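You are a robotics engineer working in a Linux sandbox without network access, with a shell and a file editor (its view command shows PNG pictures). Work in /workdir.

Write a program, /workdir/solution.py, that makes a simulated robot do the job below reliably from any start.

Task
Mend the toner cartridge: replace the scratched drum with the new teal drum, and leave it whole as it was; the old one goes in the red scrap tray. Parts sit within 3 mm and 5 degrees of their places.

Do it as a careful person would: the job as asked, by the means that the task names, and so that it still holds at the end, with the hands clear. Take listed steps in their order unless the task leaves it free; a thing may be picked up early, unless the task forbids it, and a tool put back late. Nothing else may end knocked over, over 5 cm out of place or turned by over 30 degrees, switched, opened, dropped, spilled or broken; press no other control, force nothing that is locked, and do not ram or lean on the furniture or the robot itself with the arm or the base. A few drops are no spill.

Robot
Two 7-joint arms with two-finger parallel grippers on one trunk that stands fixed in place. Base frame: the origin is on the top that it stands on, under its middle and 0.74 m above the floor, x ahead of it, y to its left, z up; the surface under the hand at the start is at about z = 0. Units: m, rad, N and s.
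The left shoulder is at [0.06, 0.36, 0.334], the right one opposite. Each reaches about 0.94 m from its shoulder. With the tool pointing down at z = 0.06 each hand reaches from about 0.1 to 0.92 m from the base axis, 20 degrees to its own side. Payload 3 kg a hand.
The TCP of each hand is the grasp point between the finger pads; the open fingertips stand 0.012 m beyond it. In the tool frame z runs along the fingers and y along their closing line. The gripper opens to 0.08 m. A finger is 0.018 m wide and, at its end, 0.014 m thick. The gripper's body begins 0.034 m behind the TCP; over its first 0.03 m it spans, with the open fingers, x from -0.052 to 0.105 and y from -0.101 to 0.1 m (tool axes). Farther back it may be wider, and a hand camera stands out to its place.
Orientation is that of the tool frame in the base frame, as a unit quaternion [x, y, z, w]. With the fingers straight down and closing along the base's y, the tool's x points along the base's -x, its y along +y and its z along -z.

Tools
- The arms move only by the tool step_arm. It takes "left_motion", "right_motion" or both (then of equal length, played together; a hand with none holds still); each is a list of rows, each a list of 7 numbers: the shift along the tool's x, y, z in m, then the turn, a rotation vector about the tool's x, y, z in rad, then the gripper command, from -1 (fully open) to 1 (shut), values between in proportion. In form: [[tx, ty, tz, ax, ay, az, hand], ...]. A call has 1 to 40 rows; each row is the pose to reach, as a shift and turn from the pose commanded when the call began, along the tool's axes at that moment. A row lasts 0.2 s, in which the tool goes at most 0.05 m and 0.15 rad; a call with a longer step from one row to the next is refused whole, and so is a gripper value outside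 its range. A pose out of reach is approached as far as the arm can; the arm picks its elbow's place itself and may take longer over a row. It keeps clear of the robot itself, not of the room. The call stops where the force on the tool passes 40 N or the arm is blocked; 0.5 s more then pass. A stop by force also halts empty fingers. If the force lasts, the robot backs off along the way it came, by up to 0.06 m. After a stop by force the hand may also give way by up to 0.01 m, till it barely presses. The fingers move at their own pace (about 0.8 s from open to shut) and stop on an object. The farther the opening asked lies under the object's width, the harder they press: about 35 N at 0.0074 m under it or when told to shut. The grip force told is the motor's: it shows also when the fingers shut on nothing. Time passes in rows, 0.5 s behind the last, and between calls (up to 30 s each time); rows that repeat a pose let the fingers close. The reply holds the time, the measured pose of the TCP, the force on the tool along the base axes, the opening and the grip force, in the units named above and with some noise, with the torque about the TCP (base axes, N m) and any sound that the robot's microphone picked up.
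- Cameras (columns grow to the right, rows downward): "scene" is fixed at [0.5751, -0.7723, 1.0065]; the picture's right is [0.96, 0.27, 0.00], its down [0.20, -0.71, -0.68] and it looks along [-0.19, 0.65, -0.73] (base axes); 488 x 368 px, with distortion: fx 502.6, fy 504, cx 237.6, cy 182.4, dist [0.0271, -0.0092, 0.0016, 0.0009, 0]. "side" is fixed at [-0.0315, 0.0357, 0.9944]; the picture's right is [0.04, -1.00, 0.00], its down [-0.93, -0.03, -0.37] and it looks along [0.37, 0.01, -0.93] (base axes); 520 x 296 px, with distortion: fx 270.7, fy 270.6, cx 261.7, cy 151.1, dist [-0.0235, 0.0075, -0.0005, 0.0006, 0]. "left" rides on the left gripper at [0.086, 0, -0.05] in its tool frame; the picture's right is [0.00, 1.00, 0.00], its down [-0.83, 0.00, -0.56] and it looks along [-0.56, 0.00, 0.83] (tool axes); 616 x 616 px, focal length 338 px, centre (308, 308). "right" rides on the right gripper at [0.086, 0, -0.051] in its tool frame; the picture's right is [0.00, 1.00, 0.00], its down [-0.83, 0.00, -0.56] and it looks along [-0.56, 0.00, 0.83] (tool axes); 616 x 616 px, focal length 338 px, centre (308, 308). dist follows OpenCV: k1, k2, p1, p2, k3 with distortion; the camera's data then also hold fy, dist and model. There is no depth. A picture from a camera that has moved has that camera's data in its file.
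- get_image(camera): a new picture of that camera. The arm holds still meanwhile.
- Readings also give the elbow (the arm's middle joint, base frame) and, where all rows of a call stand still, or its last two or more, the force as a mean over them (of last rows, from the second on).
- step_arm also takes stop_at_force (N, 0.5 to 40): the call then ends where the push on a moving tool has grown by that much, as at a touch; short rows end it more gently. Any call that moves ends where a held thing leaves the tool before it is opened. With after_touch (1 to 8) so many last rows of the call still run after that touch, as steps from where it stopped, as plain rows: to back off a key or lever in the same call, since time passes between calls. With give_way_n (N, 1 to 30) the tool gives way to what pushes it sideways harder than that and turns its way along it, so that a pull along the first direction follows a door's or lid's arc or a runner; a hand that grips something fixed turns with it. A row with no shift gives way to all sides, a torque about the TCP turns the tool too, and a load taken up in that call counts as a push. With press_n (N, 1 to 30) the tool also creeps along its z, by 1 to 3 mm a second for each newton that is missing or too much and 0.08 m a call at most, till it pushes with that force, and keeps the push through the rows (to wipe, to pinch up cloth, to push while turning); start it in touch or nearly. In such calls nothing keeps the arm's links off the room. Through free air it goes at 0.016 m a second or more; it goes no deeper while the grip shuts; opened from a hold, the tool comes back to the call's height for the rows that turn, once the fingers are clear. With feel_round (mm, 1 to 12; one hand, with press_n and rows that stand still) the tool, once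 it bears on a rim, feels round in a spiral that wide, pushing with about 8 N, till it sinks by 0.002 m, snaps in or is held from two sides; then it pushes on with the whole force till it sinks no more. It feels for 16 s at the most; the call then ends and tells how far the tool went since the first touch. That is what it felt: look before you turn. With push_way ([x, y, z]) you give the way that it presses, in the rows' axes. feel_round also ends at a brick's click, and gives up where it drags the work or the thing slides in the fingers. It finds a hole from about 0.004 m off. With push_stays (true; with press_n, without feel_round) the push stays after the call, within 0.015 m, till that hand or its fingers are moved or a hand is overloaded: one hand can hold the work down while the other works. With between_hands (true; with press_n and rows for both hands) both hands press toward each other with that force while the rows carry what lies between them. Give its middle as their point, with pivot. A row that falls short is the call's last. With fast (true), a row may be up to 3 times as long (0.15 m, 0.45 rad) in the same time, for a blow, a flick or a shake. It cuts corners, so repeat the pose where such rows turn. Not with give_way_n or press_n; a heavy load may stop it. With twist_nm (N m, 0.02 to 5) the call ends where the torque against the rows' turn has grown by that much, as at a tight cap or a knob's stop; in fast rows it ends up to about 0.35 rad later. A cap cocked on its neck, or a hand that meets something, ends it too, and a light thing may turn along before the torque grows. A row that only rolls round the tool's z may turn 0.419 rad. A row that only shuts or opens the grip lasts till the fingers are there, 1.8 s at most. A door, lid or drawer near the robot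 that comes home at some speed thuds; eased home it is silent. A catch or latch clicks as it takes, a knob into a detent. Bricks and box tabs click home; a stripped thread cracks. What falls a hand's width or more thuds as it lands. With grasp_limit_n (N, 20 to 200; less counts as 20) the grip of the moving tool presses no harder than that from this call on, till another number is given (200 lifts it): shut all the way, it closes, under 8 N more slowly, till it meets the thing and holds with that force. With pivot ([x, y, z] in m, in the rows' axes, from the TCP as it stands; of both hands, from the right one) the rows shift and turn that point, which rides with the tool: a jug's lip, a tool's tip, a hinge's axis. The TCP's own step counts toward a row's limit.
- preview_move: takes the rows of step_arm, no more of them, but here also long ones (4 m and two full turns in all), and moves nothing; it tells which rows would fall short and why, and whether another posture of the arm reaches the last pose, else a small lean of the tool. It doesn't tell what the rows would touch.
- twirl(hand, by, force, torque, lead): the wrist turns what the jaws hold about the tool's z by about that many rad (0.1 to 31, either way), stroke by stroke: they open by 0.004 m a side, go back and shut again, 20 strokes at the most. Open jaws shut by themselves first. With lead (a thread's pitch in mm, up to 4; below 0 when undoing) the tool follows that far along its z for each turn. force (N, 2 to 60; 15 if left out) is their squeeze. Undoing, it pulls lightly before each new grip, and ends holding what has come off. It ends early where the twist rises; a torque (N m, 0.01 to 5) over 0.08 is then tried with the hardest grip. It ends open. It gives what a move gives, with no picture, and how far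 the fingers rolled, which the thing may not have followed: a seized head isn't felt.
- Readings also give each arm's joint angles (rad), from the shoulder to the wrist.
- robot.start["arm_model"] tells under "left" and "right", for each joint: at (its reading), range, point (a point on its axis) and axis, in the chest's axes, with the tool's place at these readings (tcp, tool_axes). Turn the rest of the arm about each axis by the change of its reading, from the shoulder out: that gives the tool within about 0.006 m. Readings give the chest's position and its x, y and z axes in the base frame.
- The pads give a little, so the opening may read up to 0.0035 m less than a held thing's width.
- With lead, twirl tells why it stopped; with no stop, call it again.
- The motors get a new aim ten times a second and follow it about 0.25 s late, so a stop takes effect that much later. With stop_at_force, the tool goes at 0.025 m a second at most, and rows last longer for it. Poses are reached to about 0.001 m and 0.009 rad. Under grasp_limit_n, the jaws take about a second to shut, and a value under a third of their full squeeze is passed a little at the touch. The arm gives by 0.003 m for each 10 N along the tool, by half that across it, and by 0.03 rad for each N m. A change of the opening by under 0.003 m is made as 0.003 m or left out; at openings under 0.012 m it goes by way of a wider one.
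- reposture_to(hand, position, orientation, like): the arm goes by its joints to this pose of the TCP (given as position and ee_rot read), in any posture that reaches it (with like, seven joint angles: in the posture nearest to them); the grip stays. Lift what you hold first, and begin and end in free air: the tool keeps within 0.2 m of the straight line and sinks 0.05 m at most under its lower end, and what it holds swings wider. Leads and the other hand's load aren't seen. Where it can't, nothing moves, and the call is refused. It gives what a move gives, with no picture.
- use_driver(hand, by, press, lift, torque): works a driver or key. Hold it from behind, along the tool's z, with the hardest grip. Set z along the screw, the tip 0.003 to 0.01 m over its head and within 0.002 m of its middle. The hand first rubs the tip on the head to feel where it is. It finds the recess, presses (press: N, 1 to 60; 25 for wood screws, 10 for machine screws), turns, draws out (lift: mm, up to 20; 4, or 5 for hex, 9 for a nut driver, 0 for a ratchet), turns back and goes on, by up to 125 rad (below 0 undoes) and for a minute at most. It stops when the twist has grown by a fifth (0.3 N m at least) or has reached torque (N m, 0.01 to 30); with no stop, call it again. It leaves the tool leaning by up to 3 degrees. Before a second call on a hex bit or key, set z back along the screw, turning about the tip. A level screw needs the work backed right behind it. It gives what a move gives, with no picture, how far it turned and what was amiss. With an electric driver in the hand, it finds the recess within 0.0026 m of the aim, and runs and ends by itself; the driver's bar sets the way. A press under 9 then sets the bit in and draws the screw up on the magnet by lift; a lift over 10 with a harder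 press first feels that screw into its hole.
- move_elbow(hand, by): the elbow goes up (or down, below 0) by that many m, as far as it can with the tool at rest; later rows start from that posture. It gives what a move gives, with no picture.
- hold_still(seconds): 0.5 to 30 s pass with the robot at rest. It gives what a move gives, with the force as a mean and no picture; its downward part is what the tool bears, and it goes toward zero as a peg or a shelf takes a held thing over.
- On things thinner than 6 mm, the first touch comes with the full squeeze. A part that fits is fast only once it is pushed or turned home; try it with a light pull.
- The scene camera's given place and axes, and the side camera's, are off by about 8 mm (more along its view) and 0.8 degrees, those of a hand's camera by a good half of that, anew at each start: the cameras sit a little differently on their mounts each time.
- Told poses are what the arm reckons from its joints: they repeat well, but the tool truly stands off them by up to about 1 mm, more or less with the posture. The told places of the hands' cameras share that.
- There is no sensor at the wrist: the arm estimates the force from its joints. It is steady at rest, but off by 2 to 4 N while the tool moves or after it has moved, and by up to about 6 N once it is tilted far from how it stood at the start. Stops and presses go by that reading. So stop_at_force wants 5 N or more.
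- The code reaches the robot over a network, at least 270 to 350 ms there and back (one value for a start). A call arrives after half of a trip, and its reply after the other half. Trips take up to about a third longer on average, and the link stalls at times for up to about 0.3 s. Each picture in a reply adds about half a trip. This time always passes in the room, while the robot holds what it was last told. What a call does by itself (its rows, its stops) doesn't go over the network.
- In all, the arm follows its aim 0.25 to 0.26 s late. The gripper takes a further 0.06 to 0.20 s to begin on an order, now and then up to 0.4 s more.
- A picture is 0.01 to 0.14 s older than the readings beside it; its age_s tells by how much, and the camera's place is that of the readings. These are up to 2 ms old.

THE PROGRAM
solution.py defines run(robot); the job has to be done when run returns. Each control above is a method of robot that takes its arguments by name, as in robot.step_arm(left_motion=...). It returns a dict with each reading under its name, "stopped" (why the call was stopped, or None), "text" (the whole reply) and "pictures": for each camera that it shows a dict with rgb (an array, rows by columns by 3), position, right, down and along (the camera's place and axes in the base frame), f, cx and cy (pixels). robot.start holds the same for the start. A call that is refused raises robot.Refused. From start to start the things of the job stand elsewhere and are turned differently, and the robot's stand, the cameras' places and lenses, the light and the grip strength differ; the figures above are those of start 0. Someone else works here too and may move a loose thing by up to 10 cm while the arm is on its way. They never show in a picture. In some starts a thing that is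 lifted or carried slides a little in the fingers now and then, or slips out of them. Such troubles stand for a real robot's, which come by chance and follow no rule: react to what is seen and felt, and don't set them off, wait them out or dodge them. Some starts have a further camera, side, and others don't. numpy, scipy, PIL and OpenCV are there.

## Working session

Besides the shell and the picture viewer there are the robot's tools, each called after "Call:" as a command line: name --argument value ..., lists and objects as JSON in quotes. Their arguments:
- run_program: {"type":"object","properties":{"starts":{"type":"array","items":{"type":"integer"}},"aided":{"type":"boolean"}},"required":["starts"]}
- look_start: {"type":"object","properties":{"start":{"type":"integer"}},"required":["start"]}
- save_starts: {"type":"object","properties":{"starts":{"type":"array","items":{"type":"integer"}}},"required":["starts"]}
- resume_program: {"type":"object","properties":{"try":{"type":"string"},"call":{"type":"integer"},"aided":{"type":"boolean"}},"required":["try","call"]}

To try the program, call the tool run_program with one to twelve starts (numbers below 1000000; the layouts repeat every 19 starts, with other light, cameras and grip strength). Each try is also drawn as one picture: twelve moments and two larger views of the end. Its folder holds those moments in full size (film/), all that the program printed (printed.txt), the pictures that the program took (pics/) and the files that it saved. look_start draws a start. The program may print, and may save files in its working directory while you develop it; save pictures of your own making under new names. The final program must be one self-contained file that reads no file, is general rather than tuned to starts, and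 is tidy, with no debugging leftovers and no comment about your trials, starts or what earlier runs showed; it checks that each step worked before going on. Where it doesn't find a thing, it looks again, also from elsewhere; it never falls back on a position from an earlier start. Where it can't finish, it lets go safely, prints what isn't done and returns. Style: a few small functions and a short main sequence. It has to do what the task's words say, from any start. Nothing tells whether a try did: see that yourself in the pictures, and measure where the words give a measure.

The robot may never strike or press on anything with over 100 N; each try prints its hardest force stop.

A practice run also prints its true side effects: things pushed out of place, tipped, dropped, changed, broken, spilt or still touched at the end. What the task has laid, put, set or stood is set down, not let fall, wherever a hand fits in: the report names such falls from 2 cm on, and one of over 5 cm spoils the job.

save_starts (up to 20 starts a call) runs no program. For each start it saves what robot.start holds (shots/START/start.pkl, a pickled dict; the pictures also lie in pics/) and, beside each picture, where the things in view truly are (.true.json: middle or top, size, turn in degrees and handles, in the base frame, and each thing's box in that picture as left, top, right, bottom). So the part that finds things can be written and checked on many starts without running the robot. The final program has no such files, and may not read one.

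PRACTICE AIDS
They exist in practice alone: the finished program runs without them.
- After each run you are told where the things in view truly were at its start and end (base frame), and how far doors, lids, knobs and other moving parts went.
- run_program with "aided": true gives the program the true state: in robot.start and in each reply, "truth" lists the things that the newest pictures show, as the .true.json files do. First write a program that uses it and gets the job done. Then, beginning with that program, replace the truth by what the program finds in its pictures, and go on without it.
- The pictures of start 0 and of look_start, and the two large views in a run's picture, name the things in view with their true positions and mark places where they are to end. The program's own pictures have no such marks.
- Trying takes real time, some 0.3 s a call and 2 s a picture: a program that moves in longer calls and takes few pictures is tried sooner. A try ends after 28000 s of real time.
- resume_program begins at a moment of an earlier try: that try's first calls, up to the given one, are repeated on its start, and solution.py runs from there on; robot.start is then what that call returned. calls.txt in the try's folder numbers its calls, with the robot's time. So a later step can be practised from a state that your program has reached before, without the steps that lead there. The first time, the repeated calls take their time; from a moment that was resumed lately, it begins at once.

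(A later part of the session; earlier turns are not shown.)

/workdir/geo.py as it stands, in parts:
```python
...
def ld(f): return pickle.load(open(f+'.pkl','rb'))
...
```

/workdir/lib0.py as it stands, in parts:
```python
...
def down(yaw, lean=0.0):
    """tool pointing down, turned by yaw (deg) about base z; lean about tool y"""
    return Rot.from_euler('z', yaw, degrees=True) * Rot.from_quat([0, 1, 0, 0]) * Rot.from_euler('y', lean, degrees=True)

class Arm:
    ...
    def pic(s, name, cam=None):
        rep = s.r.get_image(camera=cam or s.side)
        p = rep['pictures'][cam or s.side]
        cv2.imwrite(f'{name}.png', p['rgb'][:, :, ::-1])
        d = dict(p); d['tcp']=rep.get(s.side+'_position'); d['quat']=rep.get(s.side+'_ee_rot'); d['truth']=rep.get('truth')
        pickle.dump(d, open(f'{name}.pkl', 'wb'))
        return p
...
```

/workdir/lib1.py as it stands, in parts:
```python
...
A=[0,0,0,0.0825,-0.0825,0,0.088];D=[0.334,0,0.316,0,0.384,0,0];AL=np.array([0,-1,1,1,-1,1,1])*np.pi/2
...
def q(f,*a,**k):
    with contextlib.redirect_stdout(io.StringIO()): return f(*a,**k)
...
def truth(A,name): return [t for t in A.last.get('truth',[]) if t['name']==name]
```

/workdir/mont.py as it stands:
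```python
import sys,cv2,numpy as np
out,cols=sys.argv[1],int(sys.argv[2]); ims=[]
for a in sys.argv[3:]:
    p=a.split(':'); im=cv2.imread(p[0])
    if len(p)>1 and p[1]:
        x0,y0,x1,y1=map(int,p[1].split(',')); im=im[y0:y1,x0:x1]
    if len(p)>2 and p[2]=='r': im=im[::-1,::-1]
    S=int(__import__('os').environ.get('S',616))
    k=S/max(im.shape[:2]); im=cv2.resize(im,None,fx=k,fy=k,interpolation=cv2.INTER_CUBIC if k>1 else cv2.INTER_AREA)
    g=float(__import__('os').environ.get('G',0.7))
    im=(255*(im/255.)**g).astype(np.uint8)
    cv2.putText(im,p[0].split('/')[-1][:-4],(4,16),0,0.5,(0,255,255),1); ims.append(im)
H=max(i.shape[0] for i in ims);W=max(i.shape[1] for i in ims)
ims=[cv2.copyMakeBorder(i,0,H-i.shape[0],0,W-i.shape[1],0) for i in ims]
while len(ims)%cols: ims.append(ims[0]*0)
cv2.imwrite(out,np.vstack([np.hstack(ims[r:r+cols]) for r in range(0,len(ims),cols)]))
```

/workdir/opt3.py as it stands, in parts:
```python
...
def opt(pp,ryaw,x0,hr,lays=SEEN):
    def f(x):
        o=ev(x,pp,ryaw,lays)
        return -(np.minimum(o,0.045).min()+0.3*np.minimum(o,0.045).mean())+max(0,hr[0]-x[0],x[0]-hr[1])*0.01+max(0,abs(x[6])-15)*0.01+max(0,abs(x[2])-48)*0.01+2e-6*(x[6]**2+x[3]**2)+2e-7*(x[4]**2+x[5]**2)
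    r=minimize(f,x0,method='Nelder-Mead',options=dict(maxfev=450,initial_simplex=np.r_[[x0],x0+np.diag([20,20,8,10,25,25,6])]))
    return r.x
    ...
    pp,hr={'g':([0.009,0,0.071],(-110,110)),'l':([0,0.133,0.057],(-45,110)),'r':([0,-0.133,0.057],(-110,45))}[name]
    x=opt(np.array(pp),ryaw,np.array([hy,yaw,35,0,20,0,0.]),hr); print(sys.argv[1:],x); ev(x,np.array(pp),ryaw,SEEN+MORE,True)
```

```bash
cd /workdir; export OMP_NUM_THREADS=1; sed -i "s/35,0,20,0,0\.\]/45,0,20,0,8.]/; s/maxfev=450/maxfev=700/" opt3.py
(timeout 380 python3 opt3.py r 90 45 10 > /tmp/a1 & timeout 380 python3 opt3.py r 90 20 -25 > /tmp/a2; wait); cat /tmp/a[1-2] | cut -c1-160
```

```text
['r', '90', '45', '10'] [  7.45  35.49  38.04 -10.28   4.11   0.11   4.44]
   (0.198, 0.04) 0.030 arm 0.047(link 8) env 0.042 lim 0.08 [0.75 0.27 0.04 2.56 0.83 0.86 0.61] [ 1.06  0.07  0.    2.96 -0.22  0.18 -0.3 ]
   (0.098, 0.09) 0.008 arm 0.047(link 8) env 0.008 lim 0.13 [0.9  0.09 0.04 2.86 1.07 0.76 0.5 ] [ 1.44  0.1   0.    2.9  -0.05  0.21 -0.08]
   (0.198, 0.09) 0.042 arm 0.047(link 8) env 0.042 lim 0.21 [0.65 0.21 0.04 2.65 0.79 0.85 0.55] [ 1.14  0.15  0.    2.83 -0.13  0.24 -0.29]
   (0.148, 0.09) 0.018 arm 0.047(link 8) env 0.018 lim 0.16 [0.76 0.15 0.04 2.76 0.91 0.8  0.53] [ 1.29  0.12  0.    2.88 -0.1   0.22 -0.19]
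   (0.198, 0.14) 0.042 arm 0.047(link 8) env 0.042 lim 0.30 [0.54 0.16 0.04 2.73 0.72 0.85 0.49] [ 1.2   0.22  0.    2.68 -0.09  0.31 -0.28]
   (0.148, 0.04) 0.008 arm 0.047(link 8) env 0.042 lim 0.02 [0.86 0.21 0.04 2.66 0.96 0.81 0.59] [ 1.22  0.04  0.    3.02 -0.17  0.16 -0.18]
   (0.098, 0.04) -0.006 arm 0.047(link 8) env 0.042 lim -0.01 [0.99 0.16 0.04 2.74 1.1  0.76 0.57] [ 1.41  0.02  0.    3.05 -0.09  0.14 -0.07]
   (0.098, 0.14) -0.014 arm 0.047(link 8) env -0.013 lim 0.08 [0.79 0.03 0.04 2.96 1.   0.76 0.44] [ 1.46  0.18  0.    2.75 -0.03  0.28 -0.08]
   (0.148, 0.14) 0.003 arm 0.047(link 8) env 0.003 lim 0.18 [0.65 0.09 0.04 2.85 0.84 0.8  0.46] [ 1.33  0.2   0.    2.73 -0.06  0.29 -0.18]
   (0.248, 0.04) 0.041 arm 0.047(link 8) env 0.042 lim 0.15 [0.65 0.33 0.04 2.44 0.73 0.92 0.64] [ 0.93  0.12  0.    2.89 -0.23  0.21 -0.42]
   (0.198, -0.01) -0.018 arm 0.047(link 8) env 0.042 lim -0.04 [0.83 0.33 0.04 2.45 0.86 0.86 0.68] [ 0.91  0.01  0.    3.08 -0.4   0.12 -0.26]
['r', '90', '20', '-25'] [40.42 -7.46 38.5   5.92  9.15  0.81  4.44]
   (0.198, 0.04) 0.030 arm 0.042(link 8) env 0.042 lim 0.08 [0.66 0.27 0.09 2.54 0.56 0.92 0.18] [ 1.05  0.07  0.01  2.96 -0.22  0.18 -0.3 ]
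   (0.098, 0.09) 0.008 arm 0.042(link 8) env 0.008 lim 0.13 [0.81 0.09 0.09 2.86 0.76 0.8  0.1 ] [ 1.44  0.1   0.01  2.9  -0.05  0.21 -0.08]
   (0.198, 0.09) 0.042 arm 0.042(link 8) env 0.042 lim 0.21 [0.57 0.21 0.09 2.64 0.51 0.91 0.12] [ 1.14  0.15  0.01  2.83 -0.14  0.24 -0.29]
   (0.148, 0.09) 0.018 arm 0.042(link 8) env 0.018 lim 0.16 [0.67 0.15 0.09 2.76 0.62 0.85 0.11] [ 1.28  0.12  0.01  2.88 -0.1   0.22 -0.18]
   (0.198, 0.14) 0.042 arm 0.042(link 8) env 0.042 lim 0.31 [0.45 0.16 0.09 2.72 0.44 0.89 0.06] [ 1.2   0.22  0.01  2.68 -0.1   0.31 -0.27]
   (0.148, 0.04) 0.008 arm 0.042(link 8) env 0.042 lim 0.02 [0.77 0.21 0.09 2.65 0.67 0.87 0.17] [ 1.21  0.04  0.01  3.02 -0.17  0.16 -0.18]
   (0.098, 0.04) -0.006 arm 0.042(link 8) env 0.042 lim -0.01 [0.9  0.16 0.09 2.75 0.8  0.82 0.16] [ 1.4   0.02  0.01  3.05 -0.09  0.14 -0.07]
   (0.098, 0.14) -0.014 arm 0.042(link 8) env -0.013 lim 0.08 [0.69 0.02 0.09 2.96 0.69 0.79 0.03] [ 1.46  0.18  0.01  2.75 -0.04  0.28 -0.07]
   (0.148, 0.14) 0.003 arm 0.042(link 8) env 0.003 lim 0.19 [0.55 0.09 0.09 2.85 0.55 0.84 0.05] [ 1.32  0.2   0.01  2.73 -0.07  0.29 -0.17]
   (0.248, 0.04) 0.041 arm 0.042(link 8) env 0.042 lim 0.15 [0.58 0.34 0.09 2.42 0.47 0.99 0.19] [ 0.92  0.12  0.01  2.89 -0.23  0.21 -0.42]
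   (0.198, -0.01) -0.018 arm 0.042(link 8) env 0.042 lim -0.04 [0.74 0.33 0.09 2.44 0.6  0.94 0.25] [ 0.9   0.01  0.01  3.08 -0.4   0.12 -0.26]
```

```bash
cd /workdir; cat > ex17.py <<'E'
def run(robot):
    L = Arm(robot, 'left'); R = Arm(robot, 'right')
    q(L.go,L.cp*[1,1,0]+[0,0,0.40]); q(L.go,[0.5,0.40,0.45],down(0))
    q(R.go,R.cp*[1,1,0]+[0,0,0.38]); q(R.go,[0.4,0.0,0.38],down(0))
    def view(n,p,yaw,lean):
        rep=q(R.go,p,down(yaw,lean)); R.pic(n)
        if rep['stopped'] or 'reach' in rep['text']: print(n,rep['stopped'],rep['text'][-200:])
        return rep
    view('v0',[0.36,0.05,0.28],0,15); view('v1',[0.28,0.08,0.30],90,25); view('v2',[0.26,0.05,0.28],180,10); view('v3',[0.28,0.0,0.17],90,-5)
    g=truth(R,'drum guard')[0]['centre']; X,Y=g[0]-0.009,g[1]
    rep=view('v4',[X+0.05,Y,0.14],90,15); print(X,Y,rep['right_joint angles'],rep['left_joint angles'])
    view('v5',[0.3,0.25,0.25],90,10)
E
cat lib0.py lib1.py ex17.py > solution.py
```

```text
(no output)
```

Call:
run_program --starts '[0,1,2,5,10,12,13,6]' --aided true

```text
start 0: the program ran to its end; ended at 27 s after 16 calls; force stops 0; side effects: none; picture: runs/021_start0/film.png
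truly, at the start (base frame, m): new teal drum middle [0.338, 0.096, 0.026], turned -84.0 degrees; bearing cap middle [0.198, 0.173, 0.046], turned -90.0 degrees; bearing cap middle [0.198, -0.093, 0.046], turned -90.0 degrees; drum guard middle [0.207, 0.04, 0.057], turned -90.0 degrees; scratched drum middle [0.198, 0.04, 0.034], turned -90.0 degrees; tray top [0.438, 0.04, 0.004], turned -90.0 degrees; cartridge leaflet middle [0.611, 0.096, 0.133], turned -92.0 degrees; key chart middle [0.529, -0.41, 0.133], turned -90.0 degrees; red scrap tray middle [0.438, 0.04, 0.015], turned -90.0 degrees; drum cradle middle [0.338, 0.096, 0.012], turned -84.0 degrees; six key cap middle [0.334, -0.208, 0.014], turned -90.0 degrees; lock key cap middle [0.334, -0.25, 0.014], turned -90.0 degrees
truly, at the end (base frame, m): new teal drum middle [0.338, 0.096, 0.026], turned -84.0 degrees; bearing cap middle [0.198, 0.173, 0.046], turned -90.0 degrees; bearing cap middle [0.198, -0.093, 0.046], turned -90.0 degrees; drum guard middle [0.207, 0.04, 0.057], turned -90.0 degrees; scratched drum middle [0.198, 0.04, 0.034], turned -90.0 degrees; tray top [0.438, 0.04, 0.004], turned -90.0 degrees; drum cradle middle [0.338, 0.096, 0.012], turned -84.0 degrees; refilled toner cartridge middle [0.226, 0.04, 0.025], turned -90.0 degrees; red scrap tray middle [0.438, 0.04, 0.015], turned -90.0 degrees; cartridge leaflet middle [0.611, 0.096, 0.133], turned -92.0 degrees
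0.19799999999999998 0.04 [0.634, 0.159, 0.522, 2.416, -0.246, 0.845, -0.22] [-0.007, -0.377, -0.07, 2.161, -0.026, 1.356, -0.066]

start 1: the program ran to its end; ended at 26 s after 16 calls; force stops 0; side effects: none; picture: runs/021_start1/film.png
truly, at the start (base frame, m): new teal drum middle [0.242, 0.133, 0.026], turned -96.0 degrees; bearing cap middle [0.098, 0.223, 0.046], turned -90.0 degrees; bearing cap middle [0.098, -0.043, 0.046], turned -90.0 degrees; drum guard middle [0.107, 0.09, 0.057], turned -90.0 degrees; scratched drum middle [0.098, 0.09, 0.034], turned -90.0 degrees; tray top [0.338, 0.09, 0.004], turned -90.0 degrees; cartridge leaflet middle [0.511, 0.126, 0.133], turned -87.0 degrees; red scrap tray middle [0.338, 0.09, 0.015], turned -90.0 degrees
truly, at the end (base frame, m): new teal drum middle [0.242, 0.133, 0.026], turned -96.0 degrees; bearing cap middle [0.098, 0.223, 0.046], turned -90.0 degrees; bearing cap middle [0.098, -0.043, 0.046], turned -90.0 degrees; drum guard middle [0.107, 0.09, 0.057], turned -90.0 degrees; scratched drum middle [0.098, 0.09, 0.034], turned -90.0 degrees; tray top [0.338, 0.09, 0.004], turned -90.0 degrees; drum cradle middle [0.242, 0.133, 0.012], turned -96.0 degrees; cartridge leaflet middle [0.511, 0.126, 0.133], turned -87.0 degrees; red scrap tray middle [0.338, 0.09, 0.015], turned -90.0 degrees; refilled toner cartridge middle [0.127, 0.09, 0.025], turned -90.0 degrees
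0.098 0.09 [0.962, 0.202, 0.428, 2.347, -0.178, 0.878, -0.049] [0.328, -0.405, -0.351, 2.159, -0.14, 1.368, 0.031]

start 2: the program ran to its end; ended at 24 s after 16 calls; force stops 0; side effects: none; picture: runs/021_start2/film.png
truly, at the start (base frame, m): new teal drum middle [0.323, 0.107, 0.026], turned -90.0 degrees; bearing cap middle [0.198, 0.223, 0.046], turned -90.0 degrees; bearing cap middle [0.198, -0.043, 0.046], turned -90.0 degrees; drum guard middle [0.207, 0.09, 0.057], turned -90.0 degrees; scratched drum middle [0.198, 0.09, 0.034], turned -90.0 degrees; tray top [0.438, 0.09, 0.004], turned -90.0 degrees; cartridge leaflet middle [0.61, 0.09, 0.133], turned -90.0 degrees; red scrap tray middle [0.438, 0.09, 0.015], turned -90.0 degrees; key chart middle [0.529, -0.36, 0.133], turned -90.0 degrees; six key cap middle [0.334, -0.158, 0.014], turned -90.0 degrees; lock key cap middle [0.334, -0.2, 0.014], turned -90.0 degrees; zero key cap middle [0.292, -0.15, 0.014], turned -90.0 degrees; drum cradle middle [0.323, 0.107, 0.012], turned -90.0 degrees; key drying rack middle [0.296, -0.2, 0.007], turned -90.0 degrees; back key cap middle [0.25, -0.158, 0.014], turned -90.0 degrees; eight key cap middle [0.25, -0.2, 0.014], turned -90.0 degrees
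truly, at the end (base frame, m): new teal drum middle [0.323, 0.107, 0.026], turned -90.0 degrees; bearing cap middle [0.198, 0.223, 0.046], turned -90.0 degrees; bearing cap middle [0.198, -0.043, 0.046], turned -90.0 degrees; drum guard middle [0.207, 0.09, 0.057], turned -90.0 degrees; scratched drum middle [0.198, 0.09, 0.034], turned -90.0 degrees; tray top [0.438, 0.09, 0.004], turned -90.0 degrees; drum cradle middle [0.323, 0.107, 0.012], turned -90.0 degrees; refilled toner cartridge middle [0.227, 0.09, 0.025], turned -90.0 degrees; red scrap tray middle [0.438, 0.09, 0.015], turned -90.0 degrees; cartridge leaflet middle [0.61, 0.09, 0.133], turned -90.0 degrees
0.19799999999999998 0.09 [0.735, 0.281, 0.469, 2.244, -0.281, 0.918, -0.168] [-0.188, -0.377, 0.082, 2.161, 0.03, 1.356, -0.117]

start 5: the program ran to its end; ended at 25 s after 16 calls; force stops 0; side effects: none; picture: runs/021_start5/film.png
truly, at the start (base frame, m): new teal drum middle [0.277, 0.048, 0.026], turned -90.0 degrees; bearing cap middle [0.148, 0.223, 0.046], turned -90.0 degrees; bearing cap middle [0.148, -0.043, 0.046], turned -90.0 degrees; drum guard middle [0.157, 0.09, 0.057], turned -90.0 degrees; scratched drum middle [0.148, 0.09, 0.034], turned -90.0 degrees; tray top [0.388, 0.09, 0.004], turned -90.0 degrees; cartridge leaflet middle [0.555, 0.131, 0.133], turned -87.0 degrees; red scrap tray middle [0.388, 0.09, 0.015], turned -90.0 degrees; drum cradle middle [0.277, 0.048, 0.012], turned -90.0 degrees; six key cap middle [0.284, -0.158, 0.014], turned -90.0 degrees; lock key cap middle [0.284, -0.2, 0.014], turned -90.0 degrees; zero key cap middle [0.242, -0.15, 0.014], turned -90.0 degrees; refilled toner cartridge middle [0.177, 0.09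, 0.025], turned -90.0 degrees; point key cap middle [0.284, -0.242, 0.014], turned -90.0 degrees; minus key cap middle [0.242, -0.2, 0.014], turned -90.0 degrees; key drying rack middle [0.246, -0.2, 0.007], turned -90.0 degrees
truly, at the end (base frame, m): new teal drum middle [0.277, 0.048, 0.026], turned -90.0 degrees; bearing cap middle [0.148, 0.223, 0.046], turned -90.0 degrees; bearing cap middle [0.148, -0.043, 0.046], turned -90.0 degrees; drum guard middle [0.157, 0.09, 0.057], turned -90.0 degrees; scratched drum middle [0.148, 0.09, 0.034], turned -90.0 degrees; tray top [0.388, 0.09, 0.004], turned -90.0 degrees; refilled toner cartridge middle [0.177, 0.09, 0.025], turned -90.0 degrees; red scrap tray middle [0.388, 0.09, 0.015], turned -90.0 degrees; drum cradle middle [0.277, 0.048, 0.012], turned -90.0 degrees; cartridge leaflet middle [0.555, 0.131, 0.133], turned -87.0 degrees
0.148 0.09 [0.876, 0.234, 0.419, 2.3, -0.216, 0.899, -0.112] [-0.225, -0.377, 0.113, 2.159, 0.04, 1.358, -0.127]

start 10: the program ran to its end; ended at 24 s after 16 calls; force stops 0; side effects: none; picture: runs/021_start10/film.png
truly, at the start (base frame, m): new teal drum middle [0.335, 0.1, 0.026], turned -96.0 degrees; bearing cap middle [0.198, 0.273, 0.046], turned -90.0 degrees; bearing cap middle [0.198, 0.007, 0.046], turned -90.0 degrees; drum guard middle [0.207, 0.14, 0.057], turned -90.0 degrees; scratched drum middle [0.198, 0.14, 0.034], turned -90.0 degrees; tray top [0.438, 0.14, 0.004], turned -90.0 degrees; cartridge leaflet middle [0.624, 0.143, 0.133], turned -89.0 degrees; red scrap tray middle [0.438, 0.14, 0.015], turned -90.0 degrees; key chart middle [0.529, -0.31, 0.133], turned -90.0 degrees; six key cap middle [0.334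, -0.108, 0.014], turned -90.0 degrees; lock key cap middle [0.334, -0.15, 0.014], turned -90.0 degrees; drum cradle middle [0.335, 0.1, 0.012], turned -96.0 degrees; zero key cap middle [0.292, -0.1, 0.014], turned -90.0 degrees; point key cap middle [0.334, -0.192, 0.014], turned -90.0 degrees; minus key cap middle [0.292, -0.15, 0.014], turned -90.0 degrees; key drying rack middle [0.296, -0.15, 0.007], turned -90.0 degrees
truly, at the end (base frame, m): new teal drum middle [0.335, 0.1, 0.026], turned -96.0 degrees; bearing cap middle [0.198, 0.273, 0.046], turned -90.0 degrees; bearing cap middle [0.198, 0.007, 0.046], turned -90.0 degrees; drum guard middle [0.207, 0.14, 0.057], turned -90.0 degrees; scratched drum middle [0.198, 0.14, 0.034], turned -90.0 degrees; tray top [0.438, 0.14, 0.004], turned -90.0 degrees; refilled toner cartridge middle [0.226, 0.14, 0.025], turned -90.0 degrees; drum cradle middle [0.335, 0.1, 0.012], turned -96.0 degrees; red scrap tray middle [0.438, 0.14, 0.015], turned -90.0 degrees; cartridge leaflet middle [0.624, 0.143, 0.133], turned -89.0 degrees; zero key cap middle [0.292, -0.1, 0.014], turned -90.0 degrees; six key cap middle [0.334, -0.108, 0.014], turned -90.0 degrees; back key cap middle [0.25, -0.108, 0.014], turned -90.0 degrees
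0.19799999999999998 0.14 [0.876, 0.387, 0.374, 2.07, -0.272, 0.984, -0.148] [-0.29, -0.38, 0.169, 2.159, 0.065, 1.36, -0.145]

start 12: the program ran to its end; ended at 27 s after 16 calls; force stops 0; side effects: none; picture: runs/021_start12/film.png
truly, at the start (base frame, m): new teal drum middle [0.279, -0.025, 0.026], turned -94.0 degrees; bearing cap middle [0.148, 0.173, 0.046], turned -90.0 degrees; bearing cap middle [0.148, -0.093, 0.046], turned -90.0 degrees; drum guard middle [0.157, 0.04, 0.057], turned -90.0 degrees; scratched drum middle [0.148, 0.04, 0.034], turned -90.0 degrees; tray top [0.388, 0.04, 0.004], turned -90.0 degrees; cartridge leaflet middle [0.556, 0.139, 0.133], turned -87.0 degrees; key chart middle [0.479, -0.41, 0.133], turned -90.0 degrees; six key cap middle [0.284, -0.208, 0.014], turned -90.0 degrees; lock key cap middle [0.284, -0.25, 0.014], turned -90.0 degrees; point key cap middle [0.284, -0.292, 0.014], turned -90.0 degrees; zero key cap middle [0.242, -0.2, 0.014], turned -90.0 degrees; minus key cap middle [0.242, -0.25, 0.014], turned -90.0 degrees; red scrap tray middle [0.388, 0.04, 0.015], turned -90.0 degrees; key drying rack middle [0.246, -0.25, 0.007], turned -90.0 degrees; drum cradle middle [0.279, -0.025, 0.012], turned -94.0 degrees
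truly, at the end (base frame, m): new teal drum middle [0.279, -0.025, 0.026], turned -94.0 degrees; bearing cap middle [0.148, 0.173, 0.046], turned -90.0 degrees; bearing cap middle [0.148, -0.093, 0.046], turned -90.0 degrees; drum guard middle [0.157, 0.04, 0.057], turned -90.0 degrees; scratched drum middle [0.148, 0.04, 0.034], turned -90.0 degrees; tray top [0.388, 0.04, 0.004], turned -90.0 degrees; cartridge leaflet middle [0.556, 0.139, 0.133], turned -87.0 degrees; refilled toner cartridge middle [0.176, 0.04, 0.025], turned -90.0 degrees; red scrap tray middle [0.388, 0.04, 0.015], turned -90.0 degrees; drum cradle middle [0.279, -0.025, 0.012], turned -94.0 degrees
0.148 0.04 [1.374, 0.096, -0.11, 2.477, -0.096, 0.822, -0.237] [-0.007, -0.375, -0.07, 2.161, -0.026, 1.356, -0.065]

start 13: the program ran to its end; ended at 26 s after 16 calls; force stops 0; side effects: none; picture: runs/021_start13/film.png
truly, at the start (base frame, m): new teal drum middle [0.117, 0.003, 0.013], turned -96.0 degrees; bearing cap middle [0.198, 0.173, 0.046], turned -90.0 degrees; bearing cap middle [0.198, -0.093, 0.046], turned -90.0 degrees; drum guard middle [0.207, 0.04, 0.057], turned -90.0 degrees; tray top [0.438, 0.04, 0.004], turned -90.0 degrees; key chart middle [0.529, -0.41, 0.133], turned -90.0 degrees; cartridge leaflet middle [0.601, 0.091, 0.133], turned -92.0 degrees; six key cap middle [0.334, -0.208, 0.014], turned -90.0 degrees; lock key cap middle [0.334, -0.25, 0.014], turned -90.0 degrees; red scrap tray middle [0.438, 0.04, 0.015], turned -90.0 degrees; point key cap middle [0.334, -0.292, 0.014], turned -90.0 degrees; zero key cap middle [0.292, -0.2, 0.014], turned -90.0 degrees; minus key cap middle [0.292, -0.25, 0.014], turned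 -90.0 degrees; key drying rack middle [0.296, -0.25, 0.007], turned -90.0 degrees; two key cap middle [0.292, -0.292, 0.014], turned -90.0 degrees; drum cradle middle [0.338, 0.04, 0.012], turned -90.0 degrees
truly, at the end (base frame, m): new teal drum middle [0.117, 0.003, 0.013], turned -96.0 degrees; bearing cap middle [0.198, 0.173, 0.046], turned -90.0 degrees; bearing cap middle [0.198, -0.093, 0.046], turned -90.0 degrees; drum guard middle [0.207, 0.04, 0.057], turned -90.0 degrees; scratched drum middle [0.198, 0.04, 0.034], turned -90.0 degrees; tray top [0.438, 0.04, 0.004], turned -90.0 degrees; refilled toner cartridge middle [0.227, 0.04, 0.025], turned -90.0 degrees; drum cradle middle [0.338, 0.04, 0.012], turned -90.0 degrees; red scrap tray middle [0.438, 0.04, 0.015], turned -90.0 degrees; cartridge leaflet middle [0.601, 0.091, 0.133], turned -92.0 degrees
0.19799999999999998 0.04 [0.567, 0.166, 0.588, 2.414, -0.264, 0.85, -0.209] [0.037, -0.377, -0.108, 2.161, -0.042, 1.356, -0.054]

start 6: the program ran to its end; ended at 25 s after 16 calls; force stops 0; side effects: none; picture: runs/021_start6/film.png
truly, at the start (base frame, m): new teal drum middle [0.23, 0.029, 0.026], turned -93.0 degrees; bearing cap middle [0.098, 0.223, 0.046], turned -90.0 degrees; bearing cap middle [0.098, -0.043, 0.046], turned -90.0 degrees; drum guard middle [0.107, 0.09, 0.057], turned -90.0 degrees; scratched drum middle [0.098, 0.09, 0.034], turned -90.0 degrees; tray top [0.338, 0.09, 0.004], turned -90.0 degrees; cartridge leaflet middle [0.521, 0.089, 0.133], turned -88.0 degrees; red scrap tray middle [0.338, 0.09, 0.015], turned -90.0 degrees; drum cradle middle [0.23, 0.029, 0.012], turned -93.0 degrees; six key cap middle [0.234,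 -0.158, 0.014], turned -90.0 degrees; lock key cap middle [0.234, -0.2, 0.014], turned -90.0 degrees; zero key cap middle [0.192, -0.15, 0.014], turned -90.0 degrees; key chart middle [0.429, -0.36, 0.133], turned -90.0 degrees; refilled toner cartridge middle [0.126, 0.09, 0.025], turned -90.0 degrees
truly, at the end (base frame, m): new teal drum middle [0.23, 0.029, 0.026], turned -93.0 degrees; bearing cap middle [0.098, 0.223, 0.046], turned -90.0 degrees; bearing cap middle [0.098, -0.043, 0.046], turned -90.0 degrees; drum guard middle [0.107, 0.09, 0.057], turned -90.0 degrees; scratched drum middle [0.098, 0.09, 0.034], turned -90.0 degrees; tray top [0.338, 0.09, 0.004], turned -90.0 degrees; red scrap tray middle [0.338, 0.09, 0.015], turned -90.0 degrees; cartridge leaflet middle [0.521, 0.089, 0.133], turned -88.0 degrees; refilled toner cartridge middle [0.126, 0.09, 0.025], turned -90.0 degrees; drum cradle middle [0.23, 0.029, 0.012], turned -93.0 degrees
0.098 0.09 [0.939, 0.204, 0.452, 2.346, -0.185, 0.88, -0.042] [0.075, -0.38, -0.14, 2.161, -0.054, 1.36, -0.044]
```

```bash
cd /workdir; S=460 G=1 python3 mont.py view/m.png 4 $(for s in 0 1 2 5 10 12 13 6; do echo runs/021_start$s/v1.png; done)
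```

```text
(no output)
```

View /workdir/view/m.png

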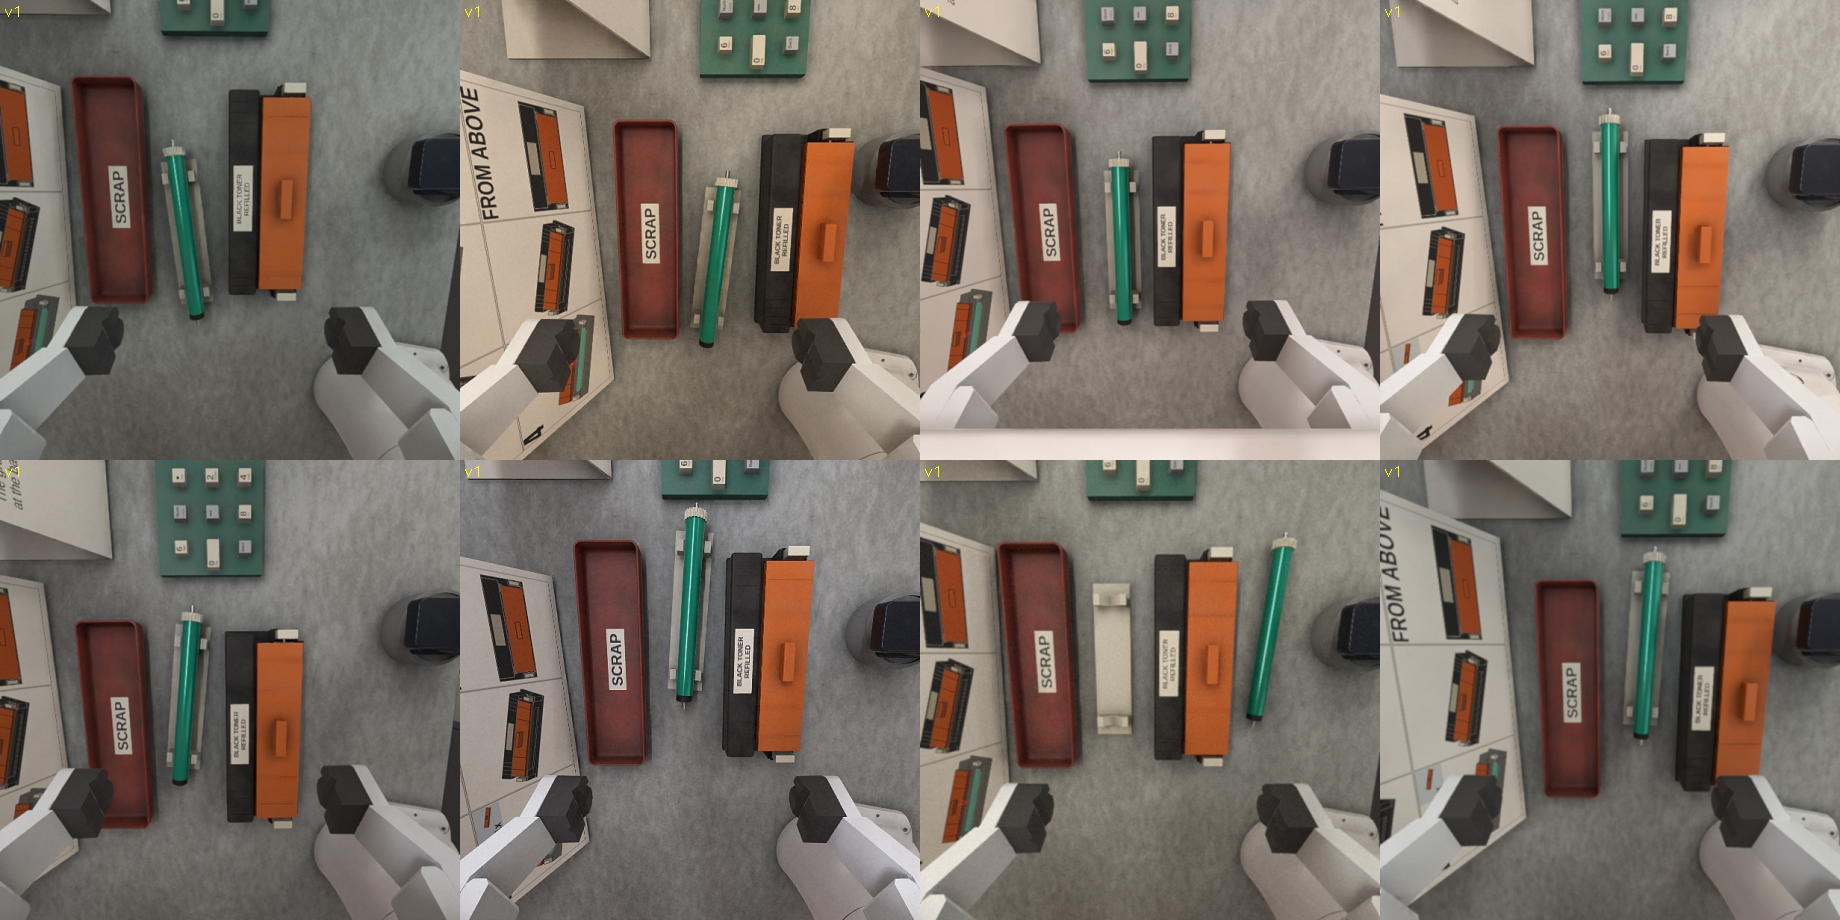

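```bash
cd /workdir; cat > cal.py <<'E'
import numpy as np, cv2, pickle, sys, time, itertools
from scipy.spatial.transform import Rotation as Rot
from scipy.optimize import least_squares
from geo import ld
np.set_printoptions(precision=2,suppress=True,linewidth=200)
def cam(p,m):
    R=np.array([p['right'],p['down'],p['along']]).T
    return np.array(p['position'])+R@m[:3], R@Rot.from_rotvec(m[3:6]).as_matrix()
def feats(p):
    g=cv2.cvtColor(p['rgb'],cv2.COLOR_RGB2GRAY)
    k,d=cv2.SIFT_create(3000,contrastThreshold=0.012).detectAndCompute(g,None)
    uv=np.array([x.pt for x in k]); return uv,d
def calib(ps,off=0.5,usef=False,verbose=False):
    F=[feats(p) for p in ps]; pairs=[]
    for i,j in itertools.combinations(range(len(ps)),2):
        ms=[a for a,b in cv2.BFMatcher().knnMatch(F[i][1],F[j][1],k=2) if a.distance<0.75*b.distance]
        a=F[i][0][[m.queryIdx for m in ms]]; b=F[j][0][[m.trainIdx for m in ms]]
        k=np.linalg.norm(a-b,axis=1)>4
        pairs.append([i,j,a[k],b[k]])
    def rays(p,uv,m):
        o,R=cam(p,m); d=np.c_[(uv+off-[p['cx'],p['cy']])/(p['f']*(1+(m[6] if usef else 0))),np.ones(len(uv))]@R.T; return o,d/np.linalg.norm(d,axis=1)[:,None]
    def one(m,i,j,a,b):
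        o1,d1=rays(ps[i],a,m); o2,d2=rays(ps[j],b,m); t=o2-o1; t/=np.linalg.norm(t)
        n1,n2=np.cross(t,d1),np.cross(t,d2)
        return 340*(n1*d2).sum(1)/np.sqrt((n1**2+n2**2).sum(1))
    def res(m): return np.concatenate([one(m,*q) for q in pairs]+[m[:3]/0.01,m[3:6]/0.02,m[6:]/0.02])
    m=np.zeros(7 if usef else 6)
    for s in (6,2,0.5): m=least_squares(res,m,loss='cauchy',f_scale=s,x_scale=0.01).x
    r=res(m); 
    if verbose: print([(q[0],q[1],int((abs(one(m,*q))<1).sum())) for q in pairs])
    return m,(abs(r)<1).sum(),np.median(abs(r[abs(r)<2]))
if __name__=='__main__':
  for s in (0,1,2,5,10,12,13,6):
    ps=[ld(f'runs/021_start{s}/v{i}') for i in range(6)]
    print(s,{k:v for k,v in ps[0].items() if k in('f','fy','cx','cy','dist','model')},ps[0]['rgb'].shape)
    for sel,uf in (((0,1,2,3,4,5),True),((0,1,2,3,4,5),False),((0,1,2,3),False)):
        t=time.time(); m,n,e=calib([ps[i] for i in sel],usef=uf,verbose=s==0); print('   ',m*1000,n,round(e,2),round(time.time()-t,1))
E
OMP_NUM_THREADS=1 python3 cal.py
```

```text
0 {'f': 337.6, 'cx': 308.0, 'cy': 308.0} (616, 616, 3)
[(0, 1, 177), (0, 2, 81), (0, 3, 27), (0, 4, 41), (0, 5, 28), (1, 2, 164), (1, 3, 45), (1, 4, 66), (1, 5, 59), (2, 3, 16), (2, 4, 40), (2, 5, 29), (3, 4, 68), (3, 5, 10), (4, 5, 12)]
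    [ 1.28  1.56  3.28 -5.75  5.92 -1.91  2.28] 870 0.18 2.3
[(0, 1, 177), (0, 2, 81), (0, 3, 27), (0, 4, 41), (0, 5, 28), (1, 2, 164), (1, 3, 46), (1, 4, 66), (1, 5, 59), (2, 3, 16), (2, 4, 40), (2, 5, 29), (3, 4, 68), (3, 5, 10), (4, 5, 12)]
    [ 1.25  1.68  3.69 -5.67  6.02 -1.89] 870 0.18 3.1
[(0, 1, 178), (0, 2, 81), (0, 3, 27), (1, 2, 163), (1, 3, 46), (2, 3, 16)]
    [ 1.22  1.26  4.48 -5.74  6.69 -3.44] 517 0.17 1.3
1 {'f': 337.6, 'cx': 308.0, 'cy': 308.0} (616, 616, 3)
    [1.6  0.05 9.   6.17 0.1  2.24 0.79] 848 0.18 3.1
    [1.6  0.   9.2  6.04 0.11 2.21] 845 0.18 2.4
    [ 1.65 -0.1   9.42  6.    0.1   1.62] 558 0.16 1.4
2 {'f': 337.6, 'cx': 308.0, 'cy': 308.0} (616, 616, 3)
    [-0.02  0.76 -9.69 -5.56 -9.15  8.92  4.03] 1679 0.2 2.4
    [-0.05  0.85 -8.65 -5.46 -9.06  8.86] 1684 0.21 2.0
    [ 0.08  1.64 -9.11 -3.43 -8.01  3.03] 839 0.17 1.5
5 {'f': 337.6, 'cx': 308.0, 'cy': 308.0} (616, 616, 3)
    [ 6.27 -0.34  0.04  8.34 -9.44 -2.06 -2.47] 1434 0.21 2.5
    [ 6.33 -0.51 -0.56  8.01 -9.56 -2.14] 1430 0.21 2.3
    [ 6.24 -1.7  -0.42  5.35 -9.58 -0.28] 708 0.21 1.3
10 {'f': 337.6, 'cx': 308.0, 'cy': 308.0} (616, 616, 3)
    [ 4.51  3.47  3.49  6.26  9.82 12.38  0.49] 946 0.17 2.2
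    [ 4.5   3.43  3.65  6.19  9.86 12.35] 945 0.17 1.8
    [ 4.01  1.76  4.27  2.38 11.41 11.31] 544 0.23 1.1
12 {'f': 337.6, 'cx': 308.0, 'cy': 308.0} (616, 616, 3)
    [-1.54 -1.86  0.36 -2.65  4.67 -2.28  2.58] 601 0.2 2.2
    [-1.55 -1.83  0.87 -2.82  4.72 -2.32] 596 0.2 2.2
    [ -0.72  -8.06   1.38 -17.37   5.06 -12.89] 386 0.24 1.1
13 {'f': 337.6, 'cx': 308.0, 'cy': 308.0} (616, 616, 3)
    [-2.14 -3.39  3.   -2.28 -1.61 -1.67  2.87] 641 0.22 3.3
    [-2.16 -3.43  3.57 -2.62 -1.54 -1.81] 640 0.22 2.9
    [-1.83 -4.34  4.3  -4.42 -2.32 -2.37] 365 0.22 1.7
6 {'f': 337.6, 'cx': 308.0, 'cy': 308.0} (616, 616, 3)
    [ 2.02  0.82  6.08  1.69 -8.44 -2.04  0.98] 890 0.17 1.7
    [ 1.98  0.78  6.36  1.57 -8.33 -2.05] 889 0.17 1.6
    [ 1.62  1.13  6.3   2.54 -7.17 -2.53] 584 0.16 0.9
```

```bash
cd /workdir; cat > dims.py <<'E'
from cal import *
from scipy.ndimage import map_coordinates, gaussian_filter1d
def proj(p,m,P):
    o,R=cam(p,m); c=(P-o)@R; return c[:,:2]/c[:,2:]*p['f']+[p['cx']-0.5,p['cy']-0.5]
def box(a,b,z0,z1): return np.array([[i*a/2,j*b/2,z] for i in(-1,1) for j in(-1,1) for z in(z0,z1)])
def tube(r,y0,y1,z): t=np.linspace(0,2*np.pi,24,endpoint=False); return np.array([[r*np.cos(a),y,z+r*np.sin(a)] for a in t for y in(y0,y1)])
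def place(V,x): return V@Rot.from_euler('z',x[2]).as_matrix().T+[x[0],x[1],0]
def samples(p,m,W):
    uv=proj(p,m,W); h=cv2.convexHull(uv.astype(np.float32),returnPoints=False).ravel(); A=[];N=[]
    for a,b in zip(h,np.roll(h,-1)):
        d=uv[b]-uv[a]; L=np.linalg.norm(d)
        if L<1: continue
        n=int(min(40,L/2+1))
        for t in (np.arange(n)+0.5)/n:
            w=np.zeros(len(W)); w[a]+=1-t; w[b]+=t; A.append(w); N.append([d[1]/L,-d[0]/L])
    return np.array(A),np.array(N)
def edges(cue,uv,N,reach):
    t=np.arange(-reach-2,reach+2.01,0.25); P=uv[:,None]+t[:,None]*N[:,None]
    pr=map_coordinates(cue,[P[...,1],P[...,0]],order=1,cval=np.nan)
    g=-gaussian_filter1d(pr,3,order=1,axis=1)[:,8:-8]; g=np.nan_to_num(g); k=g.argmax(1); s=g.max(1)
    ok=(s>0.35*np.percentile(s,75))&(k>0)&(k<g.shape[1]-1)
    return uv+t[8:-8][k][:,None]*N,ok
def fitm(ps,m,cuef,model,x,reaches=(6,3,2)):
    cues=[cuef(p['rgb'].astype(float)) for p in ps]
    for reach in reaches:
        D=[]
        for p,c in zip(ps,cues):
            W=model(x); A,N=samples(p,m,W); T,ok=edges(c,proj(p,m,A@W),N,reach); D.append((p,A[ok],N[ok],T[ok]))
        f=lambda x: np.concatenate([((proj(p,m,A@model(x))-T)*N).sum(1) for p,A,N,T in D])
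        r=least_squares(f,x,loss='cauchy',f_scale=0.4,x_scale=0.01); x=r.x
    return x,np.median(abs(r.fun))
lum=lambda i:i.mean(2); orange=lambda i:i[...,0]-i[...,2]; teal=lambda i:i[...,1]-i[...,0]
def tru(p,n): return [t for t in p['truth'] if t['name']==n]
if __name__=='__main__':
  M={}
  for s in (0,1,2,5,10,12,13,6):
    ps=[ld(f'runs/021_start{s}/v{i}') for i in range(6)]
    m,n,e=calib(ps); M[s]=m
    g=tru(ps[4],'drum guard')[0]['centre']; X,Y=g[0]-0.009,g[1]; d=tru(ps[1],'new teal drum')[0]
    x,e=fitm(ps[:5],m,lum,lambda x:place(box(x[3],x[4],x[5],x[5]),x),np.array([X+0.057,Y,0,0.026,0.09,0.05]),(10,5,3,2))
    print(s,'label',(x-[X,Y,0,0,0,0])*1000,round(e,2))
    x2,e=fitm(ps[:5],m,orange,lambda x:place(box(x[3],x[4],0.043,x[5]),x),np.array([X+0.009,Y,0,0.058,0.244,0.057]))
    print('   guard',(x2-[X,Y,0,0,0,0])*1000,round(e,2))
    a=np.radians(d['yaw']+90)
    x3,e=fitm([ps[i] for i in(1,3,4)],m,teal,lambda x:place(tube(x[3],-x[4]/2,x[4]/2,x[5]),x),np.array([*d['centre'][:2],a,0.012,0.232,d['centre'][2]]),(8,4,2))
    print('   drum',(x3-[*d['centre'][:2],a,0,0,0])*1000,round(e,2))
    print('   per view label',np.array([(fitm([p],m,lum,lambda y:place(box(x[3],x[4],x[5],x[5]),y),x[:3])[0]-x[:3])*1000 for p in ps[:5]]).T.round(1).tolist())
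  pickle.dump(M,open('mounts.pkl','wb'))
E
OMP_NUM_THREADS=1 python3 dims.py
```

```text
0 label [61.39  0.25  0.09 24.46 84.34 49.59] 0.24
   guard [  9.24   0.29  -0.5   57.39 244.    53.04] 0.23
   drum [  0.16   0.41   3.49  11.25 225.04  26.08] 0.24
   per view label [[-0.3, 0.0, -0.1, 0.2, 0.0], [-0.1, -0.1, 0.4, 0.1, -0.1], [0.4, 1.2, -0.4, -1.0, 0.5]]
1 label [60.93 -0.2   0.54 24.23 84.17 48.6 ] 0.2
   guard [  8.9   -0.18   0.62  57.49 243.97  52.46] 0.24
   drum [ -0.1    0.    -0.32  11.42 224.57  25.31] 0.24
   per view label [[-0.4, 0.1, 0.3, -0.0, -0.0], [-0.1, -0.2, 0.2, 0.1, -0.0], [-2.3, 0.2, -3.0, -0.5, 0.4]]
2 label [60.97 -0.4  -0.47 24.43 84.13 51.19] 0.24
   guard [  8.81  -0.41   0.13  57.45 243.95  54.32] 0.25
   drum [  0.32  -0.63   5.96  11.16 225.15  27.42] 0.25
   per view label [[-0.5, 0.3, 0.0, -0.1, 0.0], [-0.4, -0.3, 0.3, -1.5, 0.0], [0.5, 2.3, -4.2, 1.0, 0.1]]
5 label [61.01  0.8   0.52 24.75 84.87 49.74] 0.26
   guard [  8.94   0.88  -0.22  58.03 245.31  53.23] 0.25
   drum [  0.59   0.36   6.33  11.39 226.15  26.41] 0.25
   per view label [[-0.2, -0.2, -0.2, 0.4, 0.1], [0.1, -0.4, 0.1, -0.2, 0.0], [0.1, 0.4, 1.2, -2.2, -0.8]]
10 label [61.28  0.62 -0.66 24.46 84.52 49.89] 0.25
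   guard [  9.23   0.71  -0.59  57.68 244.2   53.64] 0.24
   drum [  0.32   0.98  -4.14  11.35 225.76  25.89] 0.24
   per view label [[-0.4, 0.4, -0.0, 0.0, 0.0], [-0.3, -0.3, 0.3, -0.1, 0.0], [1.9, -0.1, -0.2, 1.0, -0.5]]
12 label [62.13 -0.52  0.93 24.12 84.1  49.8 ] 0.24
   guard [ 10.12  -0.57   0.49  57.4  243.59  53.78] 0.24
   drum [  1.6   -0.46   2.6   11.51 225.62  26.4 ] 0.22
   per view label [[-0.3, 0.3, 0.1, -0.0, 0.0], [-0.1, 0.0, 0.4, -0.1, 0.0], [-1.3, -1.1, -0.8, 0.5, -0.4]]
13 label [61.1   1.12  0.86 24.82 85.02 49.41] 0.24
   guard [  8.69   1.03   1.77  57.46 244.82  53.5 ] 0.26
   drum [ -0.27   0.66   4.81  11.1  226.74  12.57] 0.26
   per view label [[-0.2, -0.1, -0.1, 0.2, 0.0], [-0.1, -0.2, 0.2, -0.0, 0.2], [0.4, 1.2, -0.2, -0.3, -0.1]]
6 label [60.46  0.1   1.73 24.81 84.71 50.13] 0.25
   guard [  8.29   0.1    1.17  57.57 244.68  53.77] 0.25
   drum [ -0.69   0.52   1.09  11.31 225.53  26.91] 0.24
   per view label [[-0.5, 0.0, 0.0, 0.0, 0.1], [-0.2, -0.5, 0.2, -0.2, 0.1], [1.1, 0.4, -0.8, 0.1, 0.4]]
```

```bash
cd /workdir; cat > col.py <<'E'
from dims import *
M=pickle.load(open('mounts.pkl','rb'))
def st(p,m,P):
    uv=np.round(proj(p,m,np.array(P))).astype(int); h=cv2.cvtColor(p['rgb'],cv2.COLOR_RGB2HSV_FULL)[uv[:,1],uv[:,0]].astype(float); h[:,0]=(h[:,0]*360/256+60)%360-60
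    return '/'.join(f'{a:.0f}..{b:.0f}' for a,b in np.percentile(h,[10,90],axis=0).T)
for s,m in M.items():
    p=ld(f'runs/021_start{s}/v1'); g=tru(p,'drum guard')[0]['centre']; X,Y=g[0]-0.009,g[1]; d=tru(p,'new teal drum')[0]; a=np.radians(d['yaw']+90)
    G=lambda x,y,z,w,l,a=0: place(np.array([[i,j,z] for i in np.linspace(-w,w,7) for j in np.linspace(-l,l,15)]),[x,y,a])
    print(s,'guard',st(p,m,G(g[0],Y,0.053,0.025,0.1)),'teal',st(p,m,G(*d['centre'],0.009,0.1,a)),'tray',st(p,m,G(X+0.24,Y-0.09,0.004,0.035,0.035)),'rack',st(p,m,G(X+0.098,Y-0.226,0.012,0.06,0.002)),'table',st(p,m,G(0.26,Y+0.27,0,0.04,0.05)),'hop',st(p,m,G(X+0.061,Y-0.08,0.05,0.01,0.03)),'lab',st(p,m,G(X+0.061,Y,0.05,0.01,0.04)))
E
python3 col.py; S=616 G=0.7 python3 mont.py view/m.png 3 runs/021_start1/v2.png runs/021_start1/v4.png runs/021_start1/v5.png runs/021_start10/v5.png runs/021_start13/v2.png runs/021_start1/v3.png
```

```text
0 guard 20..21/178..190/130..156 teal 162..167/169..212/79..114 tray 6..10/105..136/67..88 rack 52..160/36..100/80..94 table 43..60/17..24/90..106 hop 0..180/0..16/38..47 lab 49..56/20..27/123..182
1 guard 20..21/193..204/146..190 teal 156..162/164..200/85..124 tray 8..13/127..147/94..123 rack 41..146/61..84/97..113 table 30..38/49..58/106..123 hop 18..34/42..60/44..59 lab 32..38/49..83/104..210
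2 guard 20..20/183..196/165..200 teal 160..165/160..202/74..135 tray 7..8/121..148/89..116 rack 41..156/52..85/88..114 table 26..30/36..42/119..137 hop 10..25/25..37/50..62 lab 31..34/40..52/139..222
5 guard 20..21/182..194/162..210 teal 160..166/156..213/86..150 tray 6..8/114..131/93..120 rack 37..156/58..91/102..115 table 27..34/34..41/120..136 hop 0..30/20..32/50..63 lab 34..38/34..44/153..232
10 guard 20..21/187..199/134..163 teal 165..167/166..221/68..118 tray 4..8/114..145/66..96 rack 41..163/44..93/85..102 table 25..39/15..24/94..108 hop -20..30/10..21/36..49 lab 32..38/28..39/115..184
12 guard 18..20/177..192/151..188 teal 163..171/129..213/77..167 tray 0..6/93..115/91..111 rack 51..169/37..102/87..110 table 8..37/11..24/98..115 hop -39..273/5..25/44..57 lab 22..37/15..31/89..241
13 guard 20..21/183..197/164..189 teal 160..166/119..209/74..185 tray 7..13/112..145/74..117 rack 44..155/56..95/96..117 table 32..46/30..39/103..126 hop 11..48/18..40/48..60 lab 37..42/37..44/169..217
6 guard 20..21/178..193/135..166 teal 162..166/146..193/76..142 tray 4..8/109..129/69..95 rack 51..160/43..89/85..100 table 37..43/23..29/97..110 hop 0..30/12..26/37..50 lab 39..44/30..35/133..188
```

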